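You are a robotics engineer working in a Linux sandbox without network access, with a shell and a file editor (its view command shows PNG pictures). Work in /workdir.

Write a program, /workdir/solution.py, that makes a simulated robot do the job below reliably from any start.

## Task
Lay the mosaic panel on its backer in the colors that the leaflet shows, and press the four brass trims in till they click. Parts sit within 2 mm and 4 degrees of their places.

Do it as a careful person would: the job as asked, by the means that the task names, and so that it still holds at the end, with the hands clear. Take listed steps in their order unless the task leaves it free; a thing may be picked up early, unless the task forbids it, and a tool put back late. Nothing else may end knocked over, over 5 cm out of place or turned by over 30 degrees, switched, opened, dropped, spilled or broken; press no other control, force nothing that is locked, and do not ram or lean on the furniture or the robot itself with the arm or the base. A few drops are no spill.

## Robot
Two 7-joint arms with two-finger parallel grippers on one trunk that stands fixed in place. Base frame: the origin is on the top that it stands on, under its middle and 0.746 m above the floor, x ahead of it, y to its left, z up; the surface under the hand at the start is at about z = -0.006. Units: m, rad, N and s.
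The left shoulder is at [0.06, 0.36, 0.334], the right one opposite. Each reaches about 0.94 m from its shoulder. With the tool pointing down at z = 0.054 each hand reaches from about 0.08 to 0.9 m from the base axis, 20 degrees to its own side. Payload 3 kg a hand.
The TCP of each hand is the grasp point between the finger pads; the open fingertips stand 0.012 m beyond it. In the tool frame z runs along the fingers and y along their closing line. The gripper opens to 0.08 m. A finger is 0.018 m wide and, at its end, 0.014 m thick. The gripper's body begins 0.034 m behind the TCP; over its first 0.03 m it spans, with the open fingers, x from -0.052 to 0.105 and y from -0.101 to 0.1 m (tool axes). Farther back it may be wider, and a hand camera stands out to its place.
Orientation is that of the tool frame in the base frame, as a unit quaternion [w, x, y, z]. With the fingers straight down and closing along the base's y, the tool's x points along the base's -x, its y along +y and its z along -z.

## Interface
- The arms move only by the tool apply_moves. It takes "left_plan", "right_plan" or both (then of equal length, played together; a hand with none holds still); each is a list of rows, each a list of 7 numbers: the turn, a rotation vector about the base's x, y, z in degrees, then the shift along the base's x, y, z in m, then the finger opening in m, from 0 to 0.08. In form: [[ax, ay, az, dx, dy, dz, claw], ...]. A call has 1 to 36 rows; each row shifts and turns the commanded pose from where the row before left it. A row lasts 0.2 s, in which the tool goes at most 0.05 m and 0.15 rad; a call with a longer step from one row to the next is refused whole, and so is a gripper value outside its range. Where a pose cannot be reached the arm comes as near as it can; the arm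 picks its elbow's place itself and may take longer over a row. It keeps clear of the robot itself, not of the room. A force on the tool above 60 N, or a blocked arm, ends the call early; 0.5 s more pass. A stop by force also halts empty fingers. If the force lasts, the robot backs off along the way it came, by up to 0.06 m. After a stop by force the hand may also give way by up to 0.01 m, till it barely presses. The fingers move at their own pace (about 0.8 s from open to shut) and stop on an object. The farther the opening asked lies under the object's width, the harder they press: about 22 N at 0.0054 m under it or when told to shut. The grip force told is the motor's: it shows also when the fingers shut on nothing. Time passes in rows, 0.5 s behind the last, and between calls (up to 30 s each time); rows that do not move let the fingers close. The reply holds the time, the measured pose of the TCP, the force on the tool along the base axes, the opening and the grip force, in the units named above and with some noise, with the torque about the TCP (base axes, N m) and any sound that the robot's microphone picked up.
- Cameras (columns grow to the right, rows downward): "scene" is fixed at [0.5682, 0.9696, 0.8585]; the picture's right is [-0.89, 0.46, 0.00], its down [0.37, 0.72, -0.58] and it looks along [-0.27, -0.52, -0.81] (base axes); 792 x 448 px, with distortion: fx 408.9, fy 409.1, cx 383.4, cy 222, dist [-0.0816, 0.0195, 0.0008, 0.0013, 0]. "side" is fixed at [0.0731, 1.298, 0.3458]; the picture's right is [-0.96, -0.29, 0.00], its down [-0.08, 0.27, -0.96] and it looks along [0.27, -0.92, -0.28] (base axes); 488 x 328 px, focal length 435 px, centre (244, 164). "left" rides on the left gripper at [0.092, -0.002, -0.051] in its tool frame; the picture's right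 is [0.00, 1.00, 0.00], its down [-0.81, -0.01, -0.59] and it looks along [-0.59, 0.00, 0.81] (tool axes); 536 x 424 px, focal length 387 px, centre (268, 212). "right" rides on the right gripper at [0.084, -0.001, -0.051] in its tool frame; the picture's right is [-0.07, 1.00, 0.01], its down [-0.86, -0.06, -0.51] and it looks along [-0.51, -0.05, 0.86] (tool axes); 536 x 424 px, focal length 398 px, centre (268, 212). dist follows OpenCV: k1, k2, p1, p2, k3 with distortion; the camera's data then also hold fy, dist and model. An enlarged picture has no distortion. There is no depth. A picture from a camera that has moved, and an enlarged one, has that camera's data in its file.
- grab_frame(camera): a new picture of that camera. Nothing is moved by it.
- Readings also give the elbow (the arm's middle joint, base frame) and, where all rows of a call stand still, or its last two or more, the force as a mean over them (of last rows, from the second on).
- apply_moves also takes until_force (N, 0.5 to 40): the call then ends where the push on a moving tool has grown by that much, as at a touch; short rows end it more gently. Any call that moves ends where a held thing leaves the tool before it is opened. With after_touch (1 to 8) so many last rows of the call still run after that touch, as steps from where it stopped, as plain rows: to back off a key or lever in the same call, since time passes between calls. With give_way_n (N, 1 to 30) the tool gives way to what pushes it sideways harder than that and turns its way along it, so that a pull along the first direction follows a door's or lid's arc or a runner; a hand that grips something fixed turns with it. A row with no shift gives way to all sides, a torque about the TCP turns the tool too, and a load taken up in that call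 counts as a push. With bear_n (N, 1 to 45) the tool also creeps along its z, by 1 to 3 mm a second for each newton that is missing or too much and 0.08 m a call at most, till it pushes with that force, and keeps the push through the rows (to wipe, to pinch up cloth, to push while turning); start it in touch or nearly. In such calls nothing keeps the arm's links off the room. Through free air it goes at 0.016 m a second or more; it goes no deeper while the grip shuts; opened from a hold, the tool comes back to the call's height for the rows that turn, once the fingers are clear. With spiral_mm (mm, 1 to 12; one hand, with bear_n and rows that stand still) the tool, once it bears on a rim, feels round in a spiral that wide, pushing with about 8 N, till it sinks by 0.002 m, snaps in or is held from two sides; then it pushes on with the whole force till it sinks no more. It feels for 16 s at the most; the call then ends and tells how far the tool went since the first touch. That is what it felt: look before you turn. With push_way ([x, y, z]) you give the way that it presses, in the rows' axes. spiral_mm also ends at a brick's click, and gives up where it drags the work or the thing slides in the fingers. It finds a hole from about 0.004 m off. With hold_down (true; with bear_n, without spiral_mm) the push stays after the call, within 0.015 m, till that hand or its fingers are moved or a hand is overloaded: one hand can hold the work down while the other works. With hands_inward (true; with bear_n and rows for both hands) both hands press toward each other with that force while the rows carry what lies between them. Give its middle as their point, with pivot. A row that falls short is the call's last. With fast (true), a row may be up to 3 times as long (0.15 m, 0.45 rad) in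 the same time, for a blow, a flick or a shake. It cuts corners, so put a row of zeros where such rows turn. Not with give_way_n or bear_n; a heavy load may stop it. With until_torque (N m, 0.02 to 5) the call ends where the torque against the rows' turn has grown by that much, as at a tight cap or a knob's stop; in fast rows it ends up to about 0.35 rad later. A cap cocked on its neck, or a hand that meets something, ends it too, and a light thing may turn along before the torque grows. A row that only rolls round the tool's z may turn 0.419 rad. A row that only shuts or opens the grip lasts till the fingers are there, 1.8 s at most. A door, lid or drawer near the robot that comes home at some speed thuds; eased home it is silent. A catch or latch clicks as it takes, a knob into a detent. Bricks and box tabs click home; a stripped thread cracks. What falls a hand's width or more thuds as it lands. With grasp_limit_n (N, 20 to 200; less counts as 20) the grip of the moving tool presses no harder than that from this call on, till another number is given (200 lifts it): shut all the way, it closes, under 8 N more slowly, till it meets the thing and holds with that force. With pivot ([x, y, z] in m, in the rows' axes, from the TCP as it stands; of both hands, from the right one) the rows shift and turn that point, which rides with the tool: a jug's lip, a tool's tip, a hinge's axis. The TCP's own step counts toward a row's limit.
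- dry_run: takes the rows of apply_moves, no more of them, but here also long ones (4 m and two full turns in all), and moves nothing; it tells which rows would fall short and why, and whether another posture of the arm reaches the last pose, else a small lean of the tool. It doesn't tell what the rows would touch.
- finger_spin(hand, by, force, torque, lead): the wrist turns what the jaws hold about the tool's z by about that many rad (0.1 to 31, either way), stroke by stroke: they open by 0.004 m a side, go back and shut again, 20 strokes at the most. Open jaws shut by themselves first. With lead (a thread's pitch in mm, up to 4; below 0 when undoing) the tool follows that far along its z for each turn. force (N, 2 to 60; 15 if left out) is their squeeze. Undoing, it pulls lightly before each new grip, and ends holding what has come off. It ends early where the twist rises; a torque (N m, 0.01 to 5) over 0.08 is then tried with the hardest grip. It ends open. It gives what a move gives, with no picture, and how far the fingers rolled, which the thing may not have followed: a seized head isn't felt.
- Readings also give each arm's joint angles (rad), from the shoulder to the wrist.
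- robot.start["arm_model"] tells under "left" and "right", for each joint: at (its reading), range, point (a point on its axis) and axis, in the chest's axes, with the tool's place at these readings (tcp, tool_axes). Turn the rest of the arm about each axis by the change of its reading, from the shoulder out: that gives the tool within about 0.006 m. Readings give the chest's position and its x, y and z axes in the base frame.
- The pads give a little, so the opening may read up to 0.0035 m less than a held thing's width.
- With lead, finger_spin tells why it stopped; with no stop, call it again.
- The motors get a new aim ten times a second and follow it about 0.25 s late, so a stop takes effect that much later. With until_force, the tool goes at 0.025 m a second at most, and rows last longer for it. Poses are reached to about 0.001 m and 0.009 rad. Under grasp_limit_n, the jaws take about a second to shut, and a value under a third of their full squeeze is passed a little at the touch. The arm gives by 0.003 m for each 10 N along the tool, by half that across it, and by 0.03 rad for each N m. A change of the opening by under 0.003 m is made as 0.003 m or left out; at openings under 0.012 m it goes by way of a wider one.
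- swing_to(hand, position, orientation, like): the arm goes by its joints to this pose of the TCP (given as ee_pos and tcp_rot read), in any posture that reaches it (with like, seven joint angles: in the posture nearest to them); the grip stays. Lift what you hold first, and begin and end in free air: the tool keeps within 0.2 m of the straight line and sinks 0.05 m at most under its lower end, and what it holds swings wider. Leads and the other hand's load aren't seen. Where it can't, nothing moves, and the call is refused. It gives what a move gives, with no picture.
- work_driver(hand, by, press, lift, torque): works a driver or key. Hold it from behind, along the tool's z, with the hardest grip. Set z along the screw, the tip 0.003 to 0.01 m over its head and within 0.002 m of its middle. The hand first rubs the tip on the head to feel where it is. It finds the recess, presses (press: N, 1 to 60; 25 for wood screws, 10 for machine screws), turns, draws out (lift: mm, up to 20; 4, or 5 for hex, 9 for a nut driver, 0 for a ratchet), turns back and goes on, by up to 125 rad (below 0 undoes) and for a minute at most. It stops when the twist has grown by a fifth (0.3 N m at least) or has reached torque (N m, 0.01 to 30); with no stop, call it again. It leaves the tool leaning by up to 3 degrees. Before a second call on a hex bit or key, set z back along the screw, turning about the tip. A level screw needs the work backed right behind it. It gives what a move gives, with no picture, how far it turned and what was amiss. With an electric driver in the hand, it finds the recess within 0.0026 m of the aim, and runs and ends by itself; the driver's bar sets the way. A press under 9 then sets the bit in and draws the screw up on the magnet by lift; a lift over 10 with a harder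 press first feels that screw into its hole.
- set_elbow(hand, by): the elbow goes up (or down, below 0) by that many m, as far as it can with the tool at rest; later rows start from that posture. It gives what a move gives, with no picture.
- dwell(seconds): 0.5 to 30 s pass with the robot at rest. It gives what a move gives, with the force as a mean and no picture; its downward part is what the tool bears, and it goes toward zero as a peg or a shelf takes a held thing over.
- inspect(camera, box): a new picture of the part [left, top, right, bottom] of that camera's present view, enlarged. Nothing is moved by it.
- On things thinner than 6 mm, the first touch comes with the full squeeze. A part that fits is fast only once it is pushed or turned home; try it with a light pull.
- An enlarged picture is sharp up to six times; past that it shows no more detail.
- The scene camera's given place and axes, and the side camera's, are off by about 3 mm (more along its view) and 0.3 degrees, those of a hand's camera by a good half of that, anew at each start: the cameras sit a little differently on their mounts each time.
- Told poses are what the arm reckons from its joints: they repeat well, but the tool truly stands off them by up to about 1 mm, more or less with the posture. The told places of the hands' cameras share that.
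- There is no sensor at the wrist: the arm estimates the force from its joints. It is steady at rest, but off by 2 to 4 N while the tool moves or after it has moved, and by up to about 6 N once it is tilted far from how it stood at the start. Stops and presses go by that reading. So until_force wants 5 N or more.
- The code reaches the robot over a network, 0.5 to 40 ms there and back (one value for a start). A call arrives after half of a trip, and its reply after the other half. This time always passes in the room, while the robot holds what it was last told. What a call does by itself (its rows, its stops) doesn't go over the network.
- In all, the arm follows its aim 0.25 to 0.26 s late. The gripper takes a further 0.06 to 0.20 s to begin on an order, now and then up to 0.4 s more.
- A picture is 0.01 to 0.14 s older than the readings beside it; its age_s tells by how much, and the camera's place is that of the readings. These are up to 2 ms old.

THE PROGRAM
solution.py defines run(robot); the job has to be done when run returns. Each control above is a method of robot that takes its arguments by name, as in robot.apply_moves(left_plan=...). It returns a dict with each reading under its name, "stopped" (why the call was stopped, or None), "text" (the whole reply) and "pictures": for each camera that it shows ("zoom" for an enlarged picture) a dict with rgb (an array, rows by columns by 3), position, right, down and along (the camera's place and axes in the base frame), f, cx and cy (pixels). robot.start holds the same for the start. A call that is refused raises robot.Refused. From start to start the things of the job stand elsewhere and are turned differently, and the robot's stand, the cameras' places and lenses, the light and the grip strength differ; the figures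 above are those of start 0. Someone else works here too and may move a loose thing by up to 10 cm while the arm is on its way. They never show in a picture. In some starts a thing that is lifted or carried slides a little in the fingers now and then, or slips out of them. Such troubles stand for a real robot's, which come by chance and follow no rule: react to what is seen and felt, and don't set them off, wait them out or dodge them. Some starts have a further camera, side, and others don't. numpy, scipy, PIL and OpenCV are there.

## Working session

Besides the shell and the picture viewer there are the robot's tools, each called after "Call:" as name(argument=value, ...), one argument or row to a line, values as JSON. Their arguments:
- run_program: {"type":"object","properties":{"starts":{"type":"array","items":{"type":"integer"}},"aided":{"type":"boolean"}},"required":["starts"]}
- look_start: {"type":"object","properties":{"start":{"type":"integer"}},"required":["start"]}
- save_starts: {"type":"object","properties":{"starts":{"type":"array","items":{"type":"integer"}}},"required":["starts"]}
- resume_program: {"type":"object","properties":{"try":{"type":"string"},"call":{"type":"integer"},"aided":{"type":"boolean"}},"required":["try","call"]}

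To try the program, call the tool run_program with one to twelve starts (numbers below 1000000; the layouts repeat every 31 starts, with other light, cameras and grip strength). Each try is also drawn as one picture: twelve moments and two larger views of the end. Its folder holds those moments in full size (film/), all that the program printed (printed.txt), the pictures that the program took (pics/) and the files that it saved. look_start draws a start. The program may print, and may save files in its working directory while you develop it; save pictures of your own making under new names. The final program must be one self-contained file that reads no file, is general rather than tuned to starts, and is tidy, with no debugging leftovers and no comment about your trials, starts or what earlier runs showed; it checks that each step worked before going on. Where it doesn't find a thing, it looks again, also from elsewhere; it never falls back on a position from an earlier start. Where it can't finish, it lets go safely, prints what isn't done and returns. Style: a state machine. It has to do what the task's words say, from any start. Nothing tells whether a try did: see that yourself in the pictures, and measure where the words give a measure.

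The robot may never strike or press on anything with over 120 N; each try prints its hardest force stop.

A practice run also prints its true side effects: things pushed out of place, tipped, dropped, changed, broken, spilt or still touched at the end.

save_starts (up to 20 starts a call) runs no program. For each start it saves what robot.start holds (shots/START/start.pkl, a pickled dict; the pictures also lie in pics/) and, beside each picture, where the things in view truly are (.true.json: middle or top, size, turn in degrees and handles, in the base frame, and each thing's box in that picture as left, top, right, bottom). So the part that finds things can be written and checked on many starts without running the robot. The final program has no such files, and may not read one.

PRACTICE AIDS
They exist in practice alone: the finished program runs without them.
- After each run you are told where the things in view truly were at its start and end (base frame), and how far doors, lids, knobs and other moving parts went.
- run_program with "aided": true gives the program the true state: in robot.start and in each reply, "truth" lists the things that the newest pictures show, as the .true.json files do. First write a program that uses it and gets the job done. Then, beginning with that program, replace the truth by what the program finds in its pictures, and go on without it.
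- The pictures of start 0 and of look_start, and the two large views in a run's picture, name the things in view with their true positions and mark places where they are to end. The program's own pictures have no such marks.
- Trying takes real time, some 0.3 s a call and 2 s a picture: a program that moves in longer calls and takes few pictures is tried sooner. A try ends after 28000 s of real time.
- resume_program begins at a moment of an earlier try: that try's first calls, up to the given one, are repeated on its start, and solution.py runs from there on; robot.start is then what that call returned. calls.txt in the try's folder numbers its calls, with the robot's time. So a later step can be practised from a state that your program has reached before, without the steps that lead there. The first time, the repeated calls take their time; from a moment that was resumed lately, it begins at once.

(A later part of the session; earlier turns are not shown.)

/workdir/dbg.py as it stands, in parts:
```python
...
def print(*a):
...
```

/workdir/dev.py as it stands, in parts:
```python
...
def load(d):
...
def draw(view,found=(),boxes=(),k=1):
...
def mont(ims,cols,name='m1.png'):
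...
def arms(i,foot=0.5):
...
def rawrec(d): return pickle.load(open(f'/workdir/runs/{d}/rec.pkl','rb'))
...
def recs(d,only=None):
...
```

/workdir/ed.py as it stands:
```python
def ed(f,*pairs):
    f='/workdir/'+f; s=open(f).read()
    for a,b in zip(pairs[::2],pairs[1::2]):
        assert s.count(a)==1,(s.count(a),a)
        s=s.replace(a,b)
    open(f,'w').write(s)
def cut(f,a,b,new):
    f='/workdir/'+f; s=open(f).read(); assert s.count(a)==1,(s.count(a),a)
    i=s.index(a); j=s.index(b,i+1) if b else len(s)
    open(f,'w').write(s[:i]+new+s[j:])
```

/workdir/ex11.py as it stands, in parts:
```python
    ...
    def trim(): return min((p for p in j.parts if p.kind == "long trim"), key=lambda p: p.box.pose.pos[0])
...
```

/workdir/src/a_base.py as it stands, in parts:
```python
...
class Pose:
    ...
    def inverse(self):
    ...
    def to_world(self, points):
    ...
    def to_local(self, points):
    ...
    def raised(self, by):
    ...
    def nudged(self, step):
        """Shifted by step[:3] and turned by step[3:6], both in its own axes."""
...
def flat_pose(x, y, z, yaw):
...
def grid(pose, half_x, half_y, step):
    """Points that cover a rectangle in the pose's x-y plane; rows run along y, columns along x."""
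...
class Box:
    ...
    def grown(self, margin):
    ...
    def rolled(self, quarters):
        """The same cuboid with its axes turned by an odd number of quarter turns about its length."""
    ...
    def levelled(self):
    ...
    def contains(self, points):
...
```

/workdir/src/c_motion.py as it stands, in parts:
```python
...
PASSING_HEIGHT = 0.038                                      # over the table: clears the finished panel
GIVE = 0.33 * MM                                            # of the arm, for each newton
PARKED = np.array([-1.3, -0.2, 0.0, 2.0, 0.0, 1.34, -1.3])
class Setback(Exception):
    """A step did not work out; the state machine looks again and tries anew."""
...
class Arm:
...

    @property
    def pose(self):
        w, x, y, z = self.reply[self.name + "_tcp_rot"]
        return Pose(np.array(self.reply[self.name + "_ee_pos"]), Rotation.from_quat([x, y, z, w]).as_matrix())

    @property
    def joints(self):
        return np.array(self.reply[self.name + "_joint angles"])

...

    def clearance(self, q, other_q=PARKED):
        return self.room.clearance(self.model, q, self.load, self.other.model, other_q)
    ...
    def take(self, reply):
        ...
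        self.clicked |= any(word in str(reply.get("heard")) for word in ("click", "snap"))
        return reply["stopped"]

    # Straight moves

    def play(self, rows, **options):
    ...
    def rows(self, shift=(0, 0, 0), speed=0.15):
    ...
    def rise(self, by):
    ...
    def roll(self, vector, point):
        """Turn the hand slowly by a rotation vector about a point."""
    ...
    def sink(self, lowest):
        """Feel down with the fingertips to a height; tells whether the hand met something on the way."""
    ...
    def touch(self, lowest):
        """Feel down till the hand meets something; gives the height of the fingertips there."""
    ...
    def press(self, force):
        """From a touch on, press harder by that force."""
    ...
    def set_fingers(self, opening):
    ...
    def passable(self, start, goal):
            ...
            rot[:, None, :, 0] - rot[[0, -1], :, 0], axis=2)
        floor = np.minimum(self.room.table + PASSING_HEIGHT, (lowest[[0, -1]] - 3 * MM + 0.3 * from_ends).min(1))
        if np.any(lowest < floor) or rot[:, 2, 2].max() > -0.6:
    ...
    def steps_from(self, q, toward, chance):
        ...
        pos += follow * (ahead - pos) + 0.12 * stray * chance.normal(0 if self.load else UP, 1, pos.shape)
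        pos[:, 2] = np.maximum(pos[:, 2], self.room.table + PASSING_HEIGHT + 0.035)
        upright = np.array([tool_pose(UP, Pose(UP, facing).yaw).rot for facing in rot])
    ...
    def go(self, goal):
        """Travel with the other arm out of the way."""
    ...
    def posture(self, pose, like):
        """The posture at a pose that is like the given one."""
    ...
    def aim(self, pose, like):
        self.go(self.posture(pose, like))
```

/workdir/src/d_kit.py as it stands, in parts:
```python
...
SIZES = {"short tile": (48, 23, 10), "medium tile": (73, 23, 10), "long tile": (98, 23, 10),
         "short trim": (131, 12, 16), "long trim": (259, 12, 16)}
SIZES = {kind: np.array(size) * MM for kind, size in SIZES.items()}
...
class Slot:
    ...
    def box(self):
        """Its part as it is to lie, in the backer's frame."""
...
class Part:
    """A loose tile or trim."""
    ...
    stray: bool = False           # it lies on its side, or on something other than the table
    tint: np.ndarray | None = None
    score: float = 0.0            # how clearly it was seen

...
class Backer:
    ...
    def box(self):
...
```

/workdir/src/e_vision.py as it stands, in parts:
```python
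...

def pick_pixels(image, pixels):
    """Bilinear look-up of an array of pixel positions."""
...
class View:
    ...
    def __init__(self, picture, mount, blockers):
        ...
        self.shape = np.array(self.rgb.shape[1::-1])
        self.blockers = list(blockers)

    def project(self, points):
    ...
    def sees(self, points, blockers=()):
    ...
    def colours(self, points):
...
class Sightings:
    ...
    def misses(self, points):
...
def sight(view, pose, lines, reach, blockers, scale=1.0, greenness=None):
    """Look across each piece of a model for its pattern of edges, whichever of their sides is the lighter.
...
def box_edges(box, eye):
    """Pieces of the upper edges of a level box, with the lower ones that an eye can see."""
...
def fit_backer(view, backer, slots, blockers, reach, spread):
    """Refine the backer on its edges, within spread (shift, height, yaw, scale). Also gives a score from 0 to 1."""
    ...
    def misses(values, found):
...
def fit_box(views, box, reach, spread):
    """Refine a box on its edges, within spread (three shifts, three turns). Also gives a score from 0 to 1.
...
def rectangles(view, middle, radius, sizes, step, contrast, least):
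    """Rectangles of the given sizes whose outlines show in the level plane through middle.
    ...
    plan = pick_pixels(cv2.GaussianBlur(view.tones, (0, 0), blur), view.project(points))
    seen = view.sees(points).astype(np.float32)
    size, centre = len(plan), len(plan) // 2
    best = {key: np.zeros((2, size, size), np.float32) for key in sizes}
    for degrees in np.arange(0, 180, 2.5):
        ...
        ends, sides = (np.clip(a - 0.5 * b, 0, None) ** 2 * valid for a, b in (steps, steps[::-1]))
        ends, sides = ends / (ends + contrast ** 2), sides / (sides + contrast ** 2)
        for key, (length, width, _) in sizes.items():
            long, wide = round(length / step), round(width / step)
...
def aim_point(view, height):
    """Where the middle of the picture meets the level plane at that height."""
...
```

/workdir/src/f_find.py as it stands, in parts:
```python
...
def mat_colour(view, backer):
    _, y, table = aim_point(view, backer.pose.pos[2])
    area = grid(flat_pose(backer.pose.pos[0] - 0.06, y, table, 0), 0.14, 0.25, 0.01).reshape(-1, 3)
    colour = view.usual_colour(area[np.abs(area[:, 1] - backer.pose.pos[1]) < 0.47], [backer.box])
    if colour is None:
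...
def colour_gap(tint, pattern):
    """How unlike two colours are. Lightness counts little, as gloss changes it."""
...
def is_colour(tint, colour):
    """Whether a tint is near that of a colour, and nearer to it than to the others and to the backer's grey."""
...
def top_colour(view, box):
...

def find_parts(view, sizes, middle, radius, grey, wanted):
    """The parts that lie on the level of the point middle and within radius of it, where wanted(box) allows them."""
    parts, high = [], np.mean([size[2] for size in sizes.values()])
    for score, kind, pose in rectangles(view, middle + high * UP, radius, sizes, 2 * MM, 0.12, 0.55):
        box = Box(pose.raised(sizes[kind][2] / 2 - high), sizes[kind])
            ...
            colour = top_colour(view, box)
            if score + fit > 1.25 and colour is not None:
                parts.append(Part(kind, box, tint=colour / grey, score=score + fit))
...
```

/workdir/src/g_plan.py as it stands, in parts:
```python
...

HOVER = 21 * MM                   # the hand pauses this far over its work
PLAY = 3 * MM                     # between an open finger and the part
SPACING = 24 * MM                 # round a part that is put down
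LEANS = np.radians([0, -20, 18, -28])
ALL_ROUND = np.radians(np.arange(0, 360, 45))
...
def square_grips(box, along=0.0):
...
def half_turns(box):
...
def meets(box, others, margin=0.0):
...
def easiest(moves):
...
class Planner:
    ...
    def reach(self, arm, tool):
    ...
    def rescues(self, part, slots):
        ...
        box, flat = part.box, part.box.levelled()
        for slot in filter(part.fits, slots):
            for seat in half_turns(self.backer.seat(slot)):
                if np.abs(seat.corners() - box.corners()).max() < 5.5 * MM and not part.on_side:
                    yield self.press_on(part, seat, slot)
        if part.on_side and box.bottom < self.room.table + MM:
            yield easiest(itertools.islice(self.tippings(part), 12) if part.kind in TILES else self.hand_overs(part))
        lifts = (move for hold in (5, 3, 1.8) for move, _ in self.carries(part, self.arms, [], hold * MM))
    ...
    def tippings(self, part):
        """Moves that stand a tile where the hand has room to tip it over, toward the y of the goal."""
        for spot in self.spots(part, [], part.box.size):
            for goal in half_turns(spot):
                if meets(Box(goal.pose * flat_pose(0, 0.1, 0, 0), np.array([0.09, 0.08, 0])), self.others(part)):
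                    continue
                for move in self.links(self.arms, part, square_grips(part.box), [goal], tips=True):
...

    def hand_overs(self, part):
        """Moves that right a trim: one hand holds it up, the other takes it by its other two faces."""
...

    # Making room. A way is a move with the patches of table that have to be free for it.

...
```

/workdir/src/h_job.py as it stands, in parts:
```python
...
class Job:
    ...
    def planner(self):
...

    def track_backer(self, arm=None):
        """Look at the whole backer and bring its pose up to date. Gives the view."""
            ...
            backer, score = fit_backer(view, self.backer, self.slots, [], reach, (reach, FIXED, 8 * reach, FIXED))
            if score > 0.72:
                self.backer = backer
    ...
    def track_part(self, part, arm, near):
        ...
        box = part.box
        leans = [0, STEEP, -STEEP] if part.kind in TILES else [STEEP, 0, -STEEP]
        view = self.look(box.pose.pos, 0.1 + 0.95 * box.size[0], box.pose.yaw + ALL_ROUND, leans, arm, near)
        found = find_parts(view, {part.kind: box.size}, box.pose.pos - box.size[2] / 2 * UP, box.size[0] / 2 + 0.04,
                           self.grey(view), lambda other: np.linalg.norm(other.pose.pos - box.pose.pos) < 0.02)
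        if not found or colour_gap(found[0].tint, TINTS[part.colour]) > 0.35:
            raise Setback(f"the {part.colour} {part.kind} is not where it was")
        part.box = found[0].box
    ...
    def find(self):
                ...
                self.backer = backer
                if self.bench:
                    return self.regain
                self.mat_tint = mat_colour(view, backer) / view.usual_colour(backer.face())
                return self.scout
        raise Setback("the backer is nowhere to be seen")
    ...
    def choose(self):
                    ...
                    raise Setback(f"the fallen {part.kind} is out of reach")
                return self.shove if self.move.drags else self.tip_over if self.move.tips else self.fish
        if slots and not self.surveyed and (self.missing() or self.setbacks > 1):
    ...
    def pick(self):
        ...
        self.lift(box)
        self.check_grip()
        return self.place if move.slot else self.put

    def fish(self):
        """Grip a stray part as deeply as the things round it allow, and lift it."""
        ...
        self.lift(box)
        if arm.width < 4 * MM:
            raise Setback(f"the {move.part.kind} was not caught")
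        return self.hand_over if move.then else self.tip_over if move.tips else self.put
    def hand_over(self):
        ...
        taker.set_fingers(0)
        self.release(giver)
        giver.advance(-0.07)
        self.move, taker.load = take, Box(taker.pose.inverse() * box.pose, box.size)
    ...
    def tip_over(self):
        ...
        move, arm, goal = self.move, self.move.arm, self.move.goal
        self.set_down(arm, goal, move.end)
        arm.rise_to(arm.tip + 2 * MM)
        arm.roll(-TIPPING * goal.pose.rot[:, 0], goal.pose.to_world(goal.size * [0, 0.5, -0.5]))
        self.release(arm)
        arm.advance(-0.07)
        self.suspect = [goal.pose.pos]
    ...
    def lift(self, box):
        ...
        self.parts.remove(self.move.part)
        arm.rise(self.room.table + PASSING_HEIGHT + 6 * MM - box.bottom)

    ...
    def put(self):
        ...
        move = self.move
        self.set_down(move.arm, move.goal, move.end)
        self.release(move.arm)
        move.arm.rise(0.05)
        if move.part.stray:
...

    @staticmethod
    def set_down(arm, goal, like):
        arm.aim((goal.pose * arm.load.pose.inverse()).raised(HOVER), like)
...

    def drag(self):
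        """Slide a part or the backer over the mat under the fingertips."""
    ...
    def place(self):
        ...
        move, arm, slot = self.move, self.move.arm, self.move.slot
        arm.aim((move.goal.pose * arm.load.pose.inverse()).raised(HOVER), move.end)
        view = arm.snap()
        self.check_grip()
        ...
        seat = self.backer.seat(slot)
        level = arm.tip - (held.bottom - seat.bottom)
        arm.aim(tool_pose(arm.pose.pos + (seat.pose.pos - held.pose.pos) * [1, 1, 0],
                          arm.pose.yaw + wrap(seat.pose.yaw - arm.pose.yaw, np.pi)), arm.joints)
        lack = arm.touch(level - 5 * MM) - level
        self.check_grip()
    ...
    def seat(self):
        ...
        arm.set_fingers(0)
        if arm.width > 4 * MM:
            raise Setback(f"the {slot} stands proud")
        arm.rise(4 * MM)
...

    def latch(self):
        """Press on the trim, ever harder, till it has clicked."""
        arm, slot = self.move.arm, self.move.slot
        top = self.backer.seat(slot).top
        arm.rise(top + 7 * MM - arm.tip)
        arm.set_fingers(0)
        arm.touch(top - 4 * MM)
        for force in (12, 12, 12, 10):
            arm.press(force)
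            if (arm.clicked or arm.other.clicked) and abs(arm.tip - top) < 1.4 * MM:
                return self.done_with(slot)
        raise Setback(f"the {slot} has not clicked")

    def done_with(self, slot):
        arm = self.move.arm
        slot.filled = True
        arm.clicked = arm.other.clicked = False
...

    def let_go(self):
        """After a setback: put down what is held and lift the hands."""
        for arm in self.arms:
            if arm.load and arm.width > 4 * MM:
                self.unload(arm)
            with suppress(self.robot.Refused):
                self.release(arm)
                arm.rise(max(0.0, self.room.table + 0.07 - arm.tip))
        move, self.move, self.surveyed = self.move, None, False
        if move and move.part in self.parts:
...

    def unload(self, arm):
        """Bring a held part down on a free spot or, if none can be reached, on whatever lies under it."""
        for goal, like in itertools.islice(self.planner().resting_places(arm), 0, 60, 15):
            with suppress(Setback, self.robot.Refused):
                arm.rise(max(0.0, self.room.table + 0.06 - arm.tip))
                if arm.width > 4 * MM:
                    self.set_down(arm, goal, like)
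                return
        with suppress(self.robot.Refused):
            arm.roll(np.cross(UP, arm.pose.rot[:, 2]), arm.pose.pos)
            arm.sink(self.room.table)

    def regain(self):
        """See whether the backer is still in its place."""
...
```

View /workdir/m1.png

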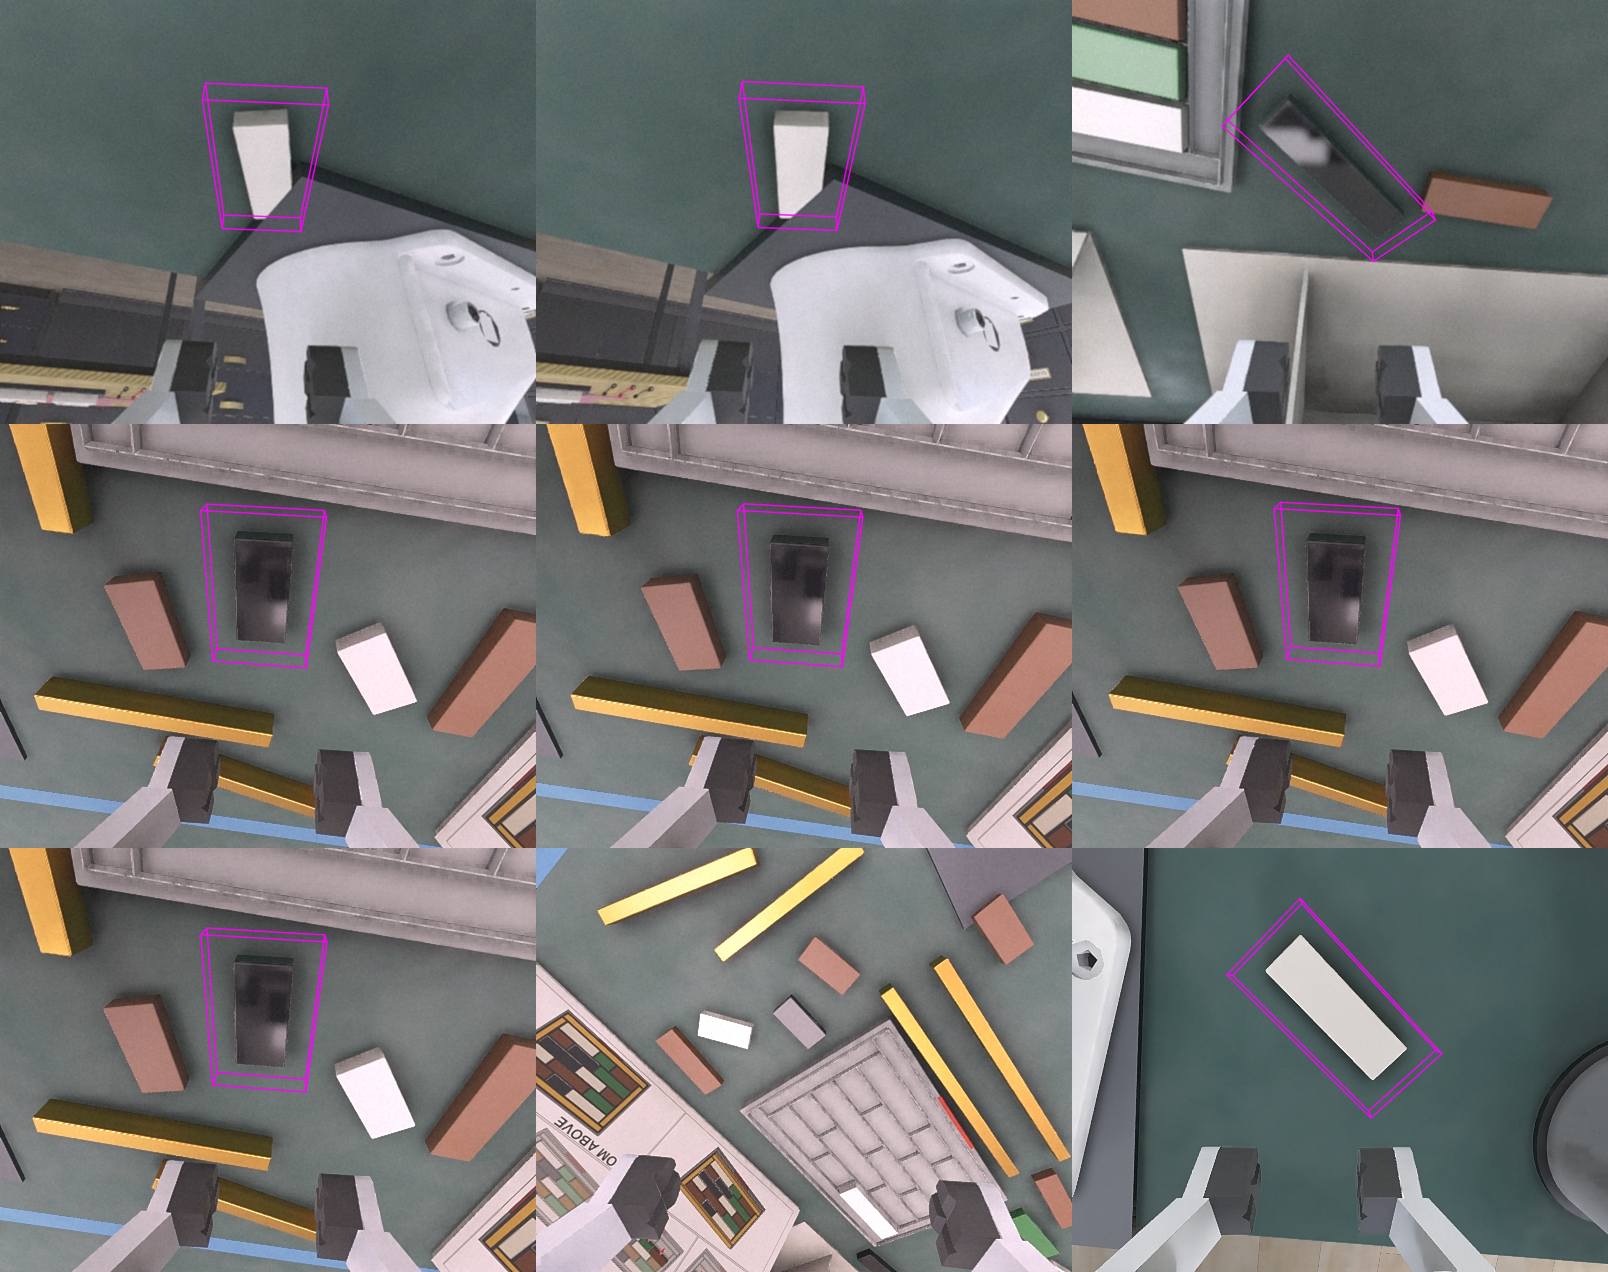

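```bash
cd /workdir && python - <<'E'
import glob,re
import numpy as np
for f in sorted(glob.glob('runs/*/log.txt')):
    L=open(f).read().split('\n')
    for i,l in enumerate(L):
        if ' box ' in l and i and (L[i-1].endswith(' place') or ('REFUSED' in L[i-1] and 'backer' in L[i+1])):
            v=[float(x) for x in re.findall(r'-?\d+\.\d*',l)]
            if max(map(abs,v[1:4]))>3 or max(map(abs,v[4:]))>1.5: print(f[5:15],l.strip(),'|',L[i+2].strip()[:40])
E
python - <<'E'
from dev import *
import json
V=recs(rawrec('030_start6'),[44,49])
def ray(v,px,z):
    d=v.pose.rot@np.r_[(np.array(px)-v.centre)/v.focal,1]; return v.pose.pos+d*(z-v.pose.pos[2])/d[2]
v=V[0]; t=v.backer.pose.pos[2]; print('table',t,v.backer.scale)
for z in (-0.006,0,0.003,0.006): print(z,ray(v,(302,177),z),ray(v,(301,162),z),ray(v,(196,297),z),ray(v,(530,250),z))
for s in (2,7,8,9): print(s,pickle.load(open(f'runs/030_start{s}/lay.pkl','rb'))['backer'])
E
```

```text
030_start2 #88 box 0.95 d [ 5.7 -0.  -2. ] [-0.   0.4 -0.1] | touch 28.3 over table, 7.7 over lowest
030_start2 #98 box 0.73 d [ 7.8 -0.1  1.3] [ 0.  -4.6 -0.1] | place: the fingers felt nothing under th
030_start6 #43 box 0.93 d [ 2.3 -0.4  1.2] [-0.  -2.  -0.1] | touch 21.9 over table, 9.1 over lowest
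table -0.008776380947815654 0.9309225889358081
-0.006 [ 0.1534  0.2689 -0.006 ] [ 0.1592  0.2594 -0.006 ] [ 0.1535  0.4645 -0.006 ] [-0.0164  0.2689 -0.006 ]
0 [ 0.1572  0.2624 -0.    ] [0.1628 0.2534 0.    ] [0.1574 0.4472 0.    ] [-0.0032  0.2624  0.    ]
0.003 [0.1592 0.2591 0.003 ] [0.1645 0.2505 0.003 ] [0.1593 0.4386 0.003 ] [0.0034 0.2592 0.003 ]
0.006 [0.1611 0.2559 0.006 ] [0.1663 0.2475 0.006 ] [0.1612 0.4299 0.006 ] [0.01   0.2559 0.006 ]
2 (np.float64(0.36157645444121006), np.float64(0.41486298848280717), np.float64(-0.009442344540681352), -1.5708162419218124, np.float64(0.9955323161092707))
7 (np.float64(0.3694838553613011), np.float64(-0.07897739480203432), np.float64(-0.00267425442386979), -1.5523051508089485, np.float64(1.0643844743129358))
8 (np.float64(0.4040450815067851), np.float64(0.40014266411614), np.float64(-0.004075706160064297), -1.6634675783105766, np.float64(1.0331748610229))
9 (np.float64(0.35444395379414706), np.float64(-0.058037528227572376), np.float64(-0.003071553003693544), -1.529961438005019, np.float64(0.9820860375988055))
```

```bash
cd /workdir && python - <<'E'
from dev import *
import json
plates=[Box(flat_pose(0.06,s*0.36,0,0),np.array([0.2,0.2,1])) for s in (-1,1)]
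for d in sorted(glob.glob('shots/*'),key=lambda d:int(d[6:])):
    T={}
    for f in glob.glob(d+'/pics/*.true.json'):
        J=json.load(open(f)); J=J if isinstance(J,list) else J.get('things',J)
        for t in J: T[t['name'],tuple(t['centre'])]=t
    out=[]
    for t in T.values():
        b=Box(flat_pose(*t['centre'],np.radians(t['yaw'])),np.array(t['size']))
        g=grid(b.pose,*b.size[:2]/2,0.002)
        sh=max(p.contains(g).mean() for p in plates)
        if sh>0: out.append((t['name'],round(sh,2),'top %.4f'%b.top))
    print(d,len(T),[round(t['centre'][2]-t['size'][2]/2,4) for t in T.values()][:1],out)
E
```

```text
shots/0 16 [-0.0055] []
shots/1 16 [-0.006] []
shots/2 16 [-0.01] []
shots/3 16 [-0.0015] [('medium black tile', np.float64(0.39), 'top 0.0095')]
shots/4 16 [-0.0075] []
shots/5 16 [-0.0025] []
shots/6 16 [-0.0095] [('medium white tile', np.float64(0.19), 'top 0.0005'), ('short brown tile', np.float64(0.37), 'top 0.0005')]
shots/7 16 [-0.0025] [('short brown tile', np.float64(0.18), 'top 0.0075')]
shots/8 16 [-0.0045] []
shots/9 16 [-0.003] []
shots/10 16 [-0.002] []
shots/11 16 [-0.006] []
shots/12 16 [-0.002] []
shots/13 16 [-0.006] [('long white tile', np.float64(0.09), 'top 0.0040')]
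shots/14 16 [-0.0095] [('long brown tile', np.float64(0.04), 'top 0.0015')]
shots/15 16 [-0.004] [('short white tile', np.float64(0.38), 'top 0.0060')]
shots/16 16 [-0.006] []
shots/17 16 [-0.007] []
shots/18 16 [-0.0085] []
shots/19 16 [-0.005] []
shots/20 16 [-0.003] [('medium white tile', np.float64(0.29), 'top 0.0070')]
```

```bash
cd /workdir && cat > t51.py <<'E'
from dev import *
ims=[]
for s,side in ((6,1),(6,-1),(2,1),(7,-1)):
    R=rawrec(f'030_start{s}'); P=np.array([0.16,side*0.26,0.003]); c=[]
    for n in range(len(R)):
        v=recs(R,[n])[0]
        if v.state not in('find','scout','gauge') and v.sees(P+np.array([[.02,.02,0],[-.02,-.02,0],[.02,-.02,0],[-.02,.02,0]])).all(): c.append((n,(v.pose.pos-P)/(v.pose.pos-P)[2]))
    pick=[f(c,key=lambda e:e[1][k])[0] for k in (0,1) for f in (min,max)]
    for v in recs(R,pick):
        g=grid(flat_pose(*P,0),0.07,0.05,0.0004); im=v.colours(g)[:,:,::-1].astype(np.uint8).copy()
        im[125,::4]=im[::4,175]=(255,0,255); cv2.putText(im,str(((v.pose.pos-P)/(v.pose.pos-P)[2]).round(1)[:2]),(5,20),0,0.6,(0,255,255)); ims.append(im)
    del R
mont(ims,4)
E
python t51.py
```

```text
(no output)
```

View /workdir/m1.png

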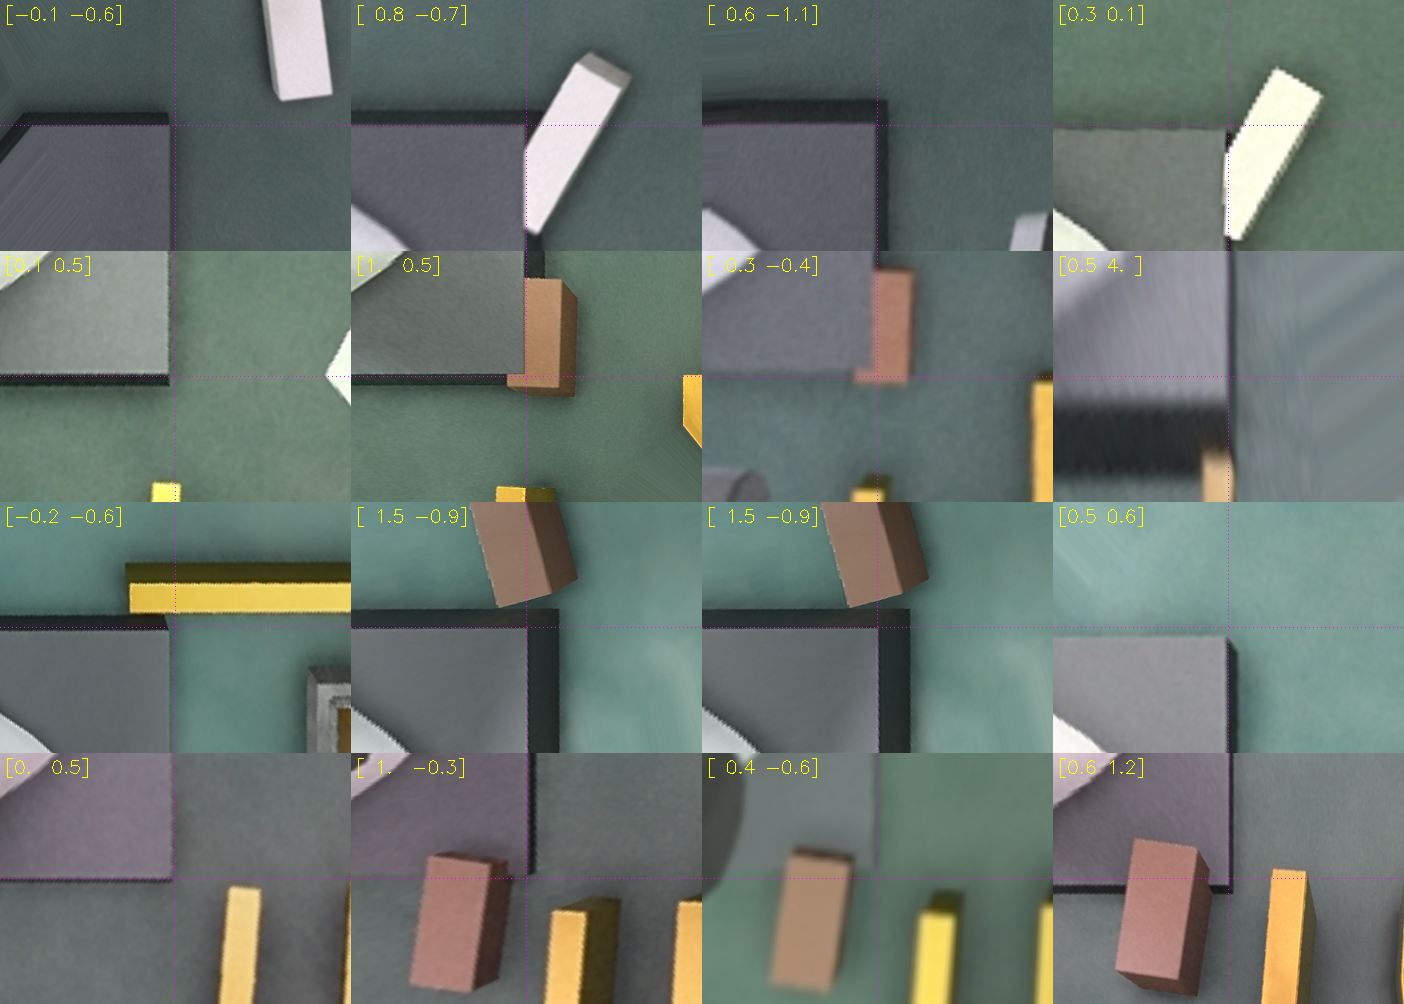

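```bash
cd /workdir && cat > t52.py <<'E'
from dev import *
ims=[]
for s,n in ((7,24),(7,36),(6,63)):
    v=recs(rawrec(f'030_start{s}'),[n])[0]; b=v.part
    r=rectangles(v,b.pose.pos+b.size[2]/2*UP,b.size[0]/2+0.04,{'k':b.size},2*MM,0.12,0.3)[0]
    f,sc=fit_box([v],Box(r[2].raised(-b.size[2]/2),b.size),4*MM,(5 * MM, 5 * MM, FIXED, FIXED, FIXED, 0.1))
    S=sight(v,f.pose,box_edges(Box(I,b.size),f.pose.to_local(v.pose.pos)),MM,[])
    print(r[0],sc,b.size,[t['size'] for t in v.truth if np.linalg.norm(t['centre']-b.pose.pos)<0.01],S.misses(f.pose.to_world(S.points)).round(1),S.weights.round(1),S.reach[0])
    c=(v.project(b.pose.pos)*3).astype(int); ims.append(draw(v,[S],[f],3)[c[1]-250:c[1]+250,c[0]-250:c[0]+250])
mont(ims,3)
E
python t52.py
```

```text
0.7394393682479858 0.40168155637148034 [0.0511 0.0245 0.0106] [[0.051, 0.024, 0.011]] [ 0.4  0.5  0.5  0.4  0.4 -0.4 -0.4 -0.3 -0.3 -0.3 -1.  -2.2  3.4  3.2 -1.5 -1.7 -0.7 -2.   0.5 -0.2  0.3  0.5 -0.   0.   0.5 -0.1] [0.9 0.9 0.9 1.  1.  0.9 0.9 0.9 0.9 0.9 0.9 1.  0.  0.  0.9 0.9 0.8 0.9 0.9 1.  1.  1.  0.9 0.9 0.9 0.9] 2.033908688169033
0.7609864473342896 0.4717139557951221 [0.0511 0.0245 0.0106] [[0.051, 0.024, 0.011]] [ 0.2  0.5  0.5  0.5  0.4 -0.6 -0.5 -0.4 -0.2 -0.1 -1.2 -2.   3.2  3.7 -1.3 -1.4 -1.2 -1.4  0.1  0.3 -0.2  0.3  0.6  0.1  0.5  0.9] [1.  0.9 1.  1.  1.  0.9 0.9 0.9 0.9 0.9 0.9 0.9 0.  0.  0.9 0.9 0.9 0.9 1.  0.9 1.  1.  1.  0.9 0.9 0.9] 2.020885422970444
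0.5907429456710815 0.4690005657682915 [0.0912 0.0214 0.0093] [[0.091, 0.021, 0.009]] [ 0.1 -0.1 -0.2  0.2 -1.2 -1.6 -1.3 -1.4 -0.2 -0.1 -0.1 -0.3 -0.2 -0.2 -0.2 -0.5 -0.3  0.2 -0.1  0.5  0.2  0.2  0.2  0.2  0.2  0.2] [0.9 0.9 0.9 0.9 0.8 0.9 0.7 0.8 1.  1.  0.9 0.8 0.8 0.9 0.9 0.9 0.9 0.8 0.8 0.9 0.9 0.9 0.9 0.9 0.9 0.9] 2.0582556860202867
```

View /workdir/m1.png

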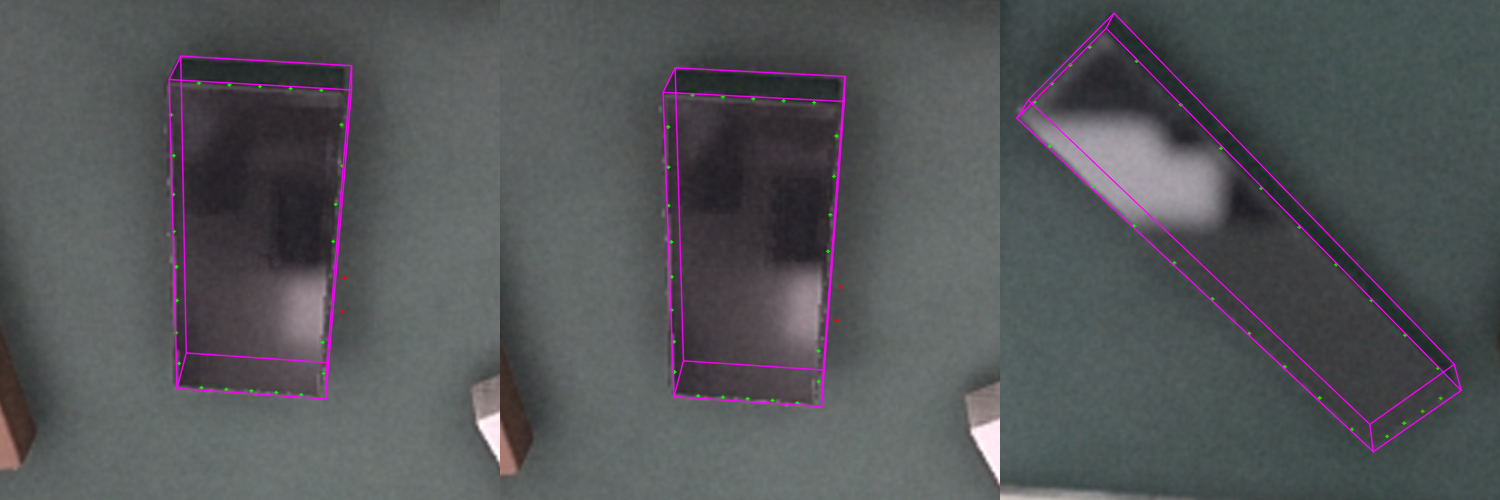

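```bash
cd /workdir && python - <<'E'
from ed import *
# vision: base plates
ed('src/e_vision.py',
'''def pick_pixels(image, pixels):''',
'''# The plates under the arms. They may cover some of a part that lies close by.
ARM_PLATES = [Box(flat_pose(0.06, side * 0.36, -0.018, 0), np.array([0.2, 0.2, 0.04])) for side in (-1, 1)]


def pick_pixels(image, pixels):''',
'''/ 110


# The plates''','''/ 110

# The plates''',
'self.blockers = list(blockers)','self.blockers = [*blockers, *ARM_PLATES]',
'''    seen = view.sees(points).astype(np.float32)
''','''    seen = view.sees(points).astype(np.float32)
    covered = np.float32(sum(plate.grown((2 * step, 2 * step, 0)).contains(points) for plate in ARM_PLATES))
''',
'''        ends, sides = ends / (ends + contrast ** 2), sides / (sides + contrast ** 2)
''','''        doubtful = cv2.warpAffine(covered, warp, (size, size)) / 2
        ends, sides = (np.maximum(edge / (edge + contrast ** 2), doubtful) for edge in (ends, sides))
''')
ed('src/f_find.py',
'''    _, y, table = aim_point(view, backer.pose.pos[2])
    area = grid(flat_pose(backer.pose.pos[0] - 0.06, y, table, 0), 0.14, 0.25, 0.01).reshape(-1, 3)
''','''    x, y, table = aim_point(view, backer.pose.pos[2])
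    area = grid(flat_pose(min(x + 0.1, backer.pose.pos[0] - 0.06), y, table, 0), 0.14, 0.25, 0.01).reshape(-1, 3)
''',
'def find_parts(view, sizes, middle, radius, grey, wanted):','def find_parts(view, sizes, middle, radius, grey, wanted, least=0.55):',
'2 * MM, 0.12, 0.55):','2 * MM, 0.12, least):',
'if score + fit > 1.25 and','if score + fit > 2.27 * least and')
ed('src/d_kit.py',
'''    tint: np.ndarray | None = None
''','''    upside_down: bool = False
    tint: np.ndarray | None = None
''')
ed('src/c_motion.py',
'''        return reply["stopped"]

    # Straight''','''        if "passed its limit" in str(reply["stopped"]):
            raise Setback("the hand was stopped by force")
        return reply["stopped"]

    # Straight''',
'''    def clearance(self, q, other_q=PARKED):''',
'''    @property
    def passing_height(self):
        """How high the hand and its load are carried: a long load higher, as it may come to hang askew."""
        return self.room.table + PASSING_HEIGHT + (0.1 * self.load.size[0] if self.load else 0)

    def clearance(self, q, other_q=PARKED):''',
'floor = np.minimum(self.room.table + PASSING_HEIGHT, (lowest','floor = np.minimum(self.passing_height, (lowest',
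'self.room.table + PASSING_HEIGHT + 0.035)','self.passing_height + 0.035)',
'''        self.go(self.posture(pose, like))
''','''        self.go(self.posture(pose, like))

    def bring(self, goal, like):
        """Bring the load to hover over a goal, if possible from straight above."""
        tool = goal.pose * self.load.pose.inverse()
        with suppress(OutOfReach):
            self.aim(tool.raised(self.passing_height + 6 * MM - goal.bottom), like)
        self.aim(tool.raised(HOVER), like)

    def set_down(self, goal, like):
        """Bring the load down on the table; one that has turned in the fingers is pressed level there."""
        self.bring(goal, like)
        expected = self.tip - HOVER
        if self.holds and self.touch(expected - 8 * MM) > expected + 6 * MM:
            self.play(self.rows() * 10, bear_n=14)
        if not self.holds or self.tip > expected + 12 * MM:
            raise Setback("the part did not come down on the table")

    def release(self):
        self.load = None
        self.set_fingers(self.width + 2 * PLAY + MM)
''',
'''    @property
    def tip(self):''','''    @property
    def holds(self):
        """Whether the fingers have shut on something."""
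        return self.opening == 0 and self.width > 4 * MM

    @property
    def tip(self):''',
'''GIVE = 0.33''','''HOVER = 21 * MM                                             # the hand pauses this far over its work
PLAY = 3 * MM                                               # between an open finger and the part
GIVE = 0.33''')
ed('src/g_plan.py',
'''HOVER = 21 * MM                   # the hand pauses this far over its work
PLAY = 3 * MM                     # between an open finger and the part
''','',
'''        for slot in filter(part.fits, slots):
            for seat in''','''        if part.upside_down:
            yield easiest(itertools.islice(self.hand_overs(part, 2), 400))
        for slot in filter(part.fits, slots):
            for seat in''',
'''< 5.5 * MM and not part.on_side:''','''< 5.5 * MM and not (part.on_side or part.upside_down):''',
'''else self.hand_overs(part))''','''else self.hand_overs(part, 1))''',
'''        for spot in self.spots(part, [], part.box.size):
            for goal in half_turns(spot):
                if meets(Box(goal.pose * flat_pose(0, 0.1, 0, 0), np.array([0.09, 0.08, 0])), self.others(part)):
''','''        tall = [box for box in self.others(part) if box.top > self.room.table + 12 * MM]
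        for spot in self.spots(part, [], part.box.size):
            for goal in half_turns(spot):
                if meets(Box(goal.pose * flat_pose(0, 0.1, 0, 0), np.array([0.09, 0.08, 0])), tall):
''')
cut('src/g_plan.py','    def hand_overs(self, part):','    # Making room.',
'''    def hand_overs(self, trim, count):
        """Moves that roll a trim by quarter turns: one hand holds it up, the other takes it by its other two faces."""
        meeting = 0.3, np.clip(self.bench.pose.pos[1], -0.16, 0.16), self.room.table + 0.14
        spots = itertools.islice(self.spots(trim, [], SIZES[trim.kind] * self.backer.scale), 0, 90, 9)
        goals = [way for spot in spots for way in half_turns(spot)]

        def passes(arms, part, along, side, left):
            grips = [grip for grip in square_grips(part.box, along) if self.hold(part, grip) > 5 * MM]
            if not left:
                yield from self.links(arms, part, grips, goals)
                return
            ways = [flat_pose(*meeting, heading).nudged([0, 0, 0, side * np.pi / 4, 0, 0]) for heading in ALL_ROUND]
            for give in self.links(arms, part, grips, [Box(way, part.box.size) for way in ways]):
                takes = passes([give.arm.other], replace(part, box=give.goal.rolled(-side)), -along, side, left - 1)
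                if take := easiest(take for take in takes if take.arm.clearance(take.start, give.end)[0] > 0):
                    yield replace(give, then=take, cost=give.cost + take.cost)

        for along, side in itertools.product((-0.042, 0.042), (-1, 1)):
            yield from passes(self.arms, trim, along, side, count)

''')
ed('src/g_plan.py','easiest(itertools.islice(self.hand_overs(part, 2), 400))','easiest(self.hand_overs(part, 2))')
ed('src/h_job.py',
'return self.shove if self.move.drags else self.tip_over if self.move.tips else self.fish','return self.shove if self.move.drags else self.fish',
'def track_backer(self, arm=None):','def track_backer(self, arm=None, least=0.72):',
'if score > 0.72:','if score > least:',
'''                if self.bench:
                    return self.regain
''','''                if self.bench:
                    self.track_backer(least=0.5)
                    return self.search
''',
'''        view = self.look(box.pose.pos, 0.1 + 0.95 * box.size[0], box.pose.yaw + ALL_ROUND, leans, arm, near)
''','''        distance = 0.1 + 0.95 * box.size[0] + 0.025 * (self.setbacks % 4)
        view = self.look(box.pose.pos, distance, box.pose.yaw + ALL_ROUND, np.roll(leans, -self.setbacks), arm, near)
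''',
'''< 0.02)
        if not found''','''< 0.02, 0.45)
        if not found''',
'''        if arm.width < 4 * MM:
            raise Setback(f"the {move.part.kind} was not caught")''','''        if not arm.holds:
            raise Setback(f"the {move.part.kind} was not caught")''',
'''        self.release(giver)
''','''        giver.release()
''',
'''        self.check_grip()
        return self.put

    def tip_over''','''        self.check_grip()
        return self.hand_over if take.then else self.put

    def tip_over''',
'''        self.set_down(arm, goal, move.end)
        arm.rise_to''','''        arm.set_down(goal, move.end)
        arm.rise_to''',
'''        self.release(arm)
        arm.advance''','''        arm.release()
        arm.advance''',
'arm.rise(self.room.table + PASSING_HEIGHT + 6 * MM - box.bottom)','arm.rise(arm.passing_height + 6 * MM - box.bottom)',
'''        self.set_down(move.arm, move.goal, move.end)
        self.release(move.arm)
''','''        move.arm.set_down(move.goal, move.end)
        move.arm.release()
''',
'''        arm.aim((move.goal.pose * arm.load.pose.inverse()).raised(HOVER), move.end)
        view''','''        arm.bring(move.goal, move.end)
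        view''',
'''        level = arm.tip - (held.bottom - seat.bottom)
''','''        level, droop = arm.tip - (held.bottom - seat.bottom), held.levelled().bottom - held.bottom
''',
'arm.touch(level - 5 * MM) - level','arm.touch(level - droop - 5 * MM) - level',
'''        self.release(arm)
        return self.seat if''','''        arm.release()
        return self.seat if''',
'''        if arm.width > 4 * MM:
            raise Setback(f"the {slot} stands proud")''','''        if arm.holds:
            raise Setback(f"the {slot} stands proud")''')
cut('src/h_job.py','''    @staticmethod
    def set_down''','    def drag(self):','')
cut('src/h_job.py','    def latch(self):','    def done_with',
'''    def latch(self):
        """Press on the trim, ever harder, till it has clicked. One that lies flush and stays silent is upside down."""
        arm, slot = self.move.arm, self.move.slot
        seat = self.backer.seat(slot)
        arm.rise(seat.top + 7 * MM - arm.tip)
        arm.set_fingers(0)
        flush = abs(arm.touch(seat.top - 4 * MM) - seat.top) < 0.9 * MM
        for _ in range(3):
            arm.press(12)
            if (arm.clicked or arm.other.clicked) and abs(arm.tip - seat.top) < 1.4 * MM:
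                return self.done_with(slot)
        if flush:
            self.parts.append(Part(slot.kind, seat, slot.colour, stray=True, upside_down=True))
        raise Setback(f"the {slot} has not clicked")

''')
cut('src/h_job.py','    def let_go(self):','        move, self.move, self.surveyed',
'''    def let_go(self):
        """After a setback: put down what is held and lift the hands."""
        for arm in self.arms:
            if arm.load and arm.holds:
                self.unload(arm)
            with suppress(Setback, self.robot.Refused):
                arm.release()
                arm.rise(max(0.0, self.room.table + 0.07 - arm.tip))
''')
cut('src/h_job.py','    def unload(self, arm):','    def regain',
'''    def unload(self, arm):
        """Bring a held part down on a free spot or, if none can be reached, on whatever lies under it."""
        for goal, like in itertools.islice(self.planner().resting_places(arm), 0, 60, 15):
            with suppress(Setback, self.robot.Refused):
                arm.rise(max(0.0, arm.passing_height + 0.02 - arm.tip))
                if arm.holds:
                    arm.set_down(goal, like)
                return
        with suppress(Setback, self.robot.Refused):
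            arm.roll(np.cross(UP, arm.pose.rot[:, 2]), arm.pose.pos)
            arm.sink(self.room.table)

''')
E
grep -n "self.release\|self.set_down\|width > 4\|width < 4" src/*.py; ./build.sh
```

```text
src/c_motion.py:117:        return self.opening == 0 and self.width > 4 * MM
```

```bash
cd /workdir && python - <<'E'
from ed import *
ed('src/h_job.py',
'''        leans = [0, STEEP, -STEEP] if part.kind in TILES else [STEEP, 0, -STEEP]
''','''        leans = [*np.roll([STEEP, 0], self.setbacks + (part.kind in TILES)), -STEEP]
''','np.roll(leans, -self.setbacks)','leans')
E
cat > t53.py <<'E'
from dev import *
import os
for d in sorted(glob.glob('runs/0[23]*/rec.pkl')):
    d=d.split('/')[1]
    if not os.path.exists(f'runs/{d}/log.txt') or ' inspect' not in open(f'runs/{d}/log.txt').read(): continue
    R=rawrec(d); v=recs(R,[len(R)-1])[0]; del R
    b=fit_backer(v,v.backer,v.slots,[],4*MM,(4*MM,FIXED,.03,FIXED))[0]; grey=mat_colour(v,b)/v.mat_tint; bad=[]; F=[]
    for s in v.slots:
        seat=b.seat(s); t=top_colour(v,seat)
        if t is None: bad.append('unseen'); continue
        if not is_colour(t/grey,s.colour): bad.append((s.colour,(t/grey).round(2).tolist(),round(colour_gap(t/grey,TINTS[s.colour]),2)))
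    print(d,v.state,bad)
E
python t53.py
```

```text
030_start2 inspect []
030_start6 inspect [('black', [1.0199999809265137, 0.9800000190734863, 0.9800000190734863], 0.12)]
030_start7 inspect [('black', [0.9300000071525574, 0.9100000262260437, 0.8999999761581421], 0.1), ('brass', [1.2000000476837158, 1.309999942779541, 0.9300000071525574], 0.44)]
030_start8 inspect [('black', [0.9800000190734863, 0.9599999785423279, 0.949999988079071], 0.11)]
030_start9 inspect []
```

```bash
cd /workdir && for f in runs/*/log.txt; do echo $f $(grep -c " latch$" $f) $(grep -o "heard [^|]*" $f | grep -v None | sort | uniq -c | tr -s ' \n' ' ') $(grep -A1 " latch$" $f | grep -o ", [0-9.]* over" | tr -d ',a-z\n'); done | awk '$2>0'; grep -h -A2 " seat$" runs/030*/log.txt runs/028*/log.txt | grep -o ", [0-9.]* over" | tr -d ',a-z ' | sort -n | uniq -c | tr -s ' \n' ' '
```

```text
runs/027_start1/log.txt 3 3 heard snap 4.4 4.5 4.1
runs/027_start5/log.txt 3 3 heard snap 4.1 5.4 5.4
runs/028_start3/log.txt 1 1 heard snap 5.0
runs/030_start1/log.txt 2 1 heard snap 3.5 3.7
runs/030_start2/log.txt 5 4 heard snap 1 heard thud 4.4 7.0 4.5 4.5 4.6
runs/030_start3/log.txt 1 1 heard snap
runs/030_start6/log.txt 4 4 heard snap 4.2 4.2 4.6 4.9
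runs/030_start7/log.txt 4 4 heard snap 4.3 4.2 3.3
runs/030_start8/log.txt 4 4 heard snap 5.3 5.0 5.0 5.0
runs/030_start9/log.txt 4 4 heard snap 5.3 5.7 5.7 4.3
 1 2.9 1 3.0 2 3.1 3 3.3 3 3.4 2 3.5 7 3.6 11 3.7 6 3.8 17 3.9 17 4.0 16 4.1 9 4.2 7 4.3 6 4.4 12 4.5 4 4.6 1 4.7 1 4.8 
```

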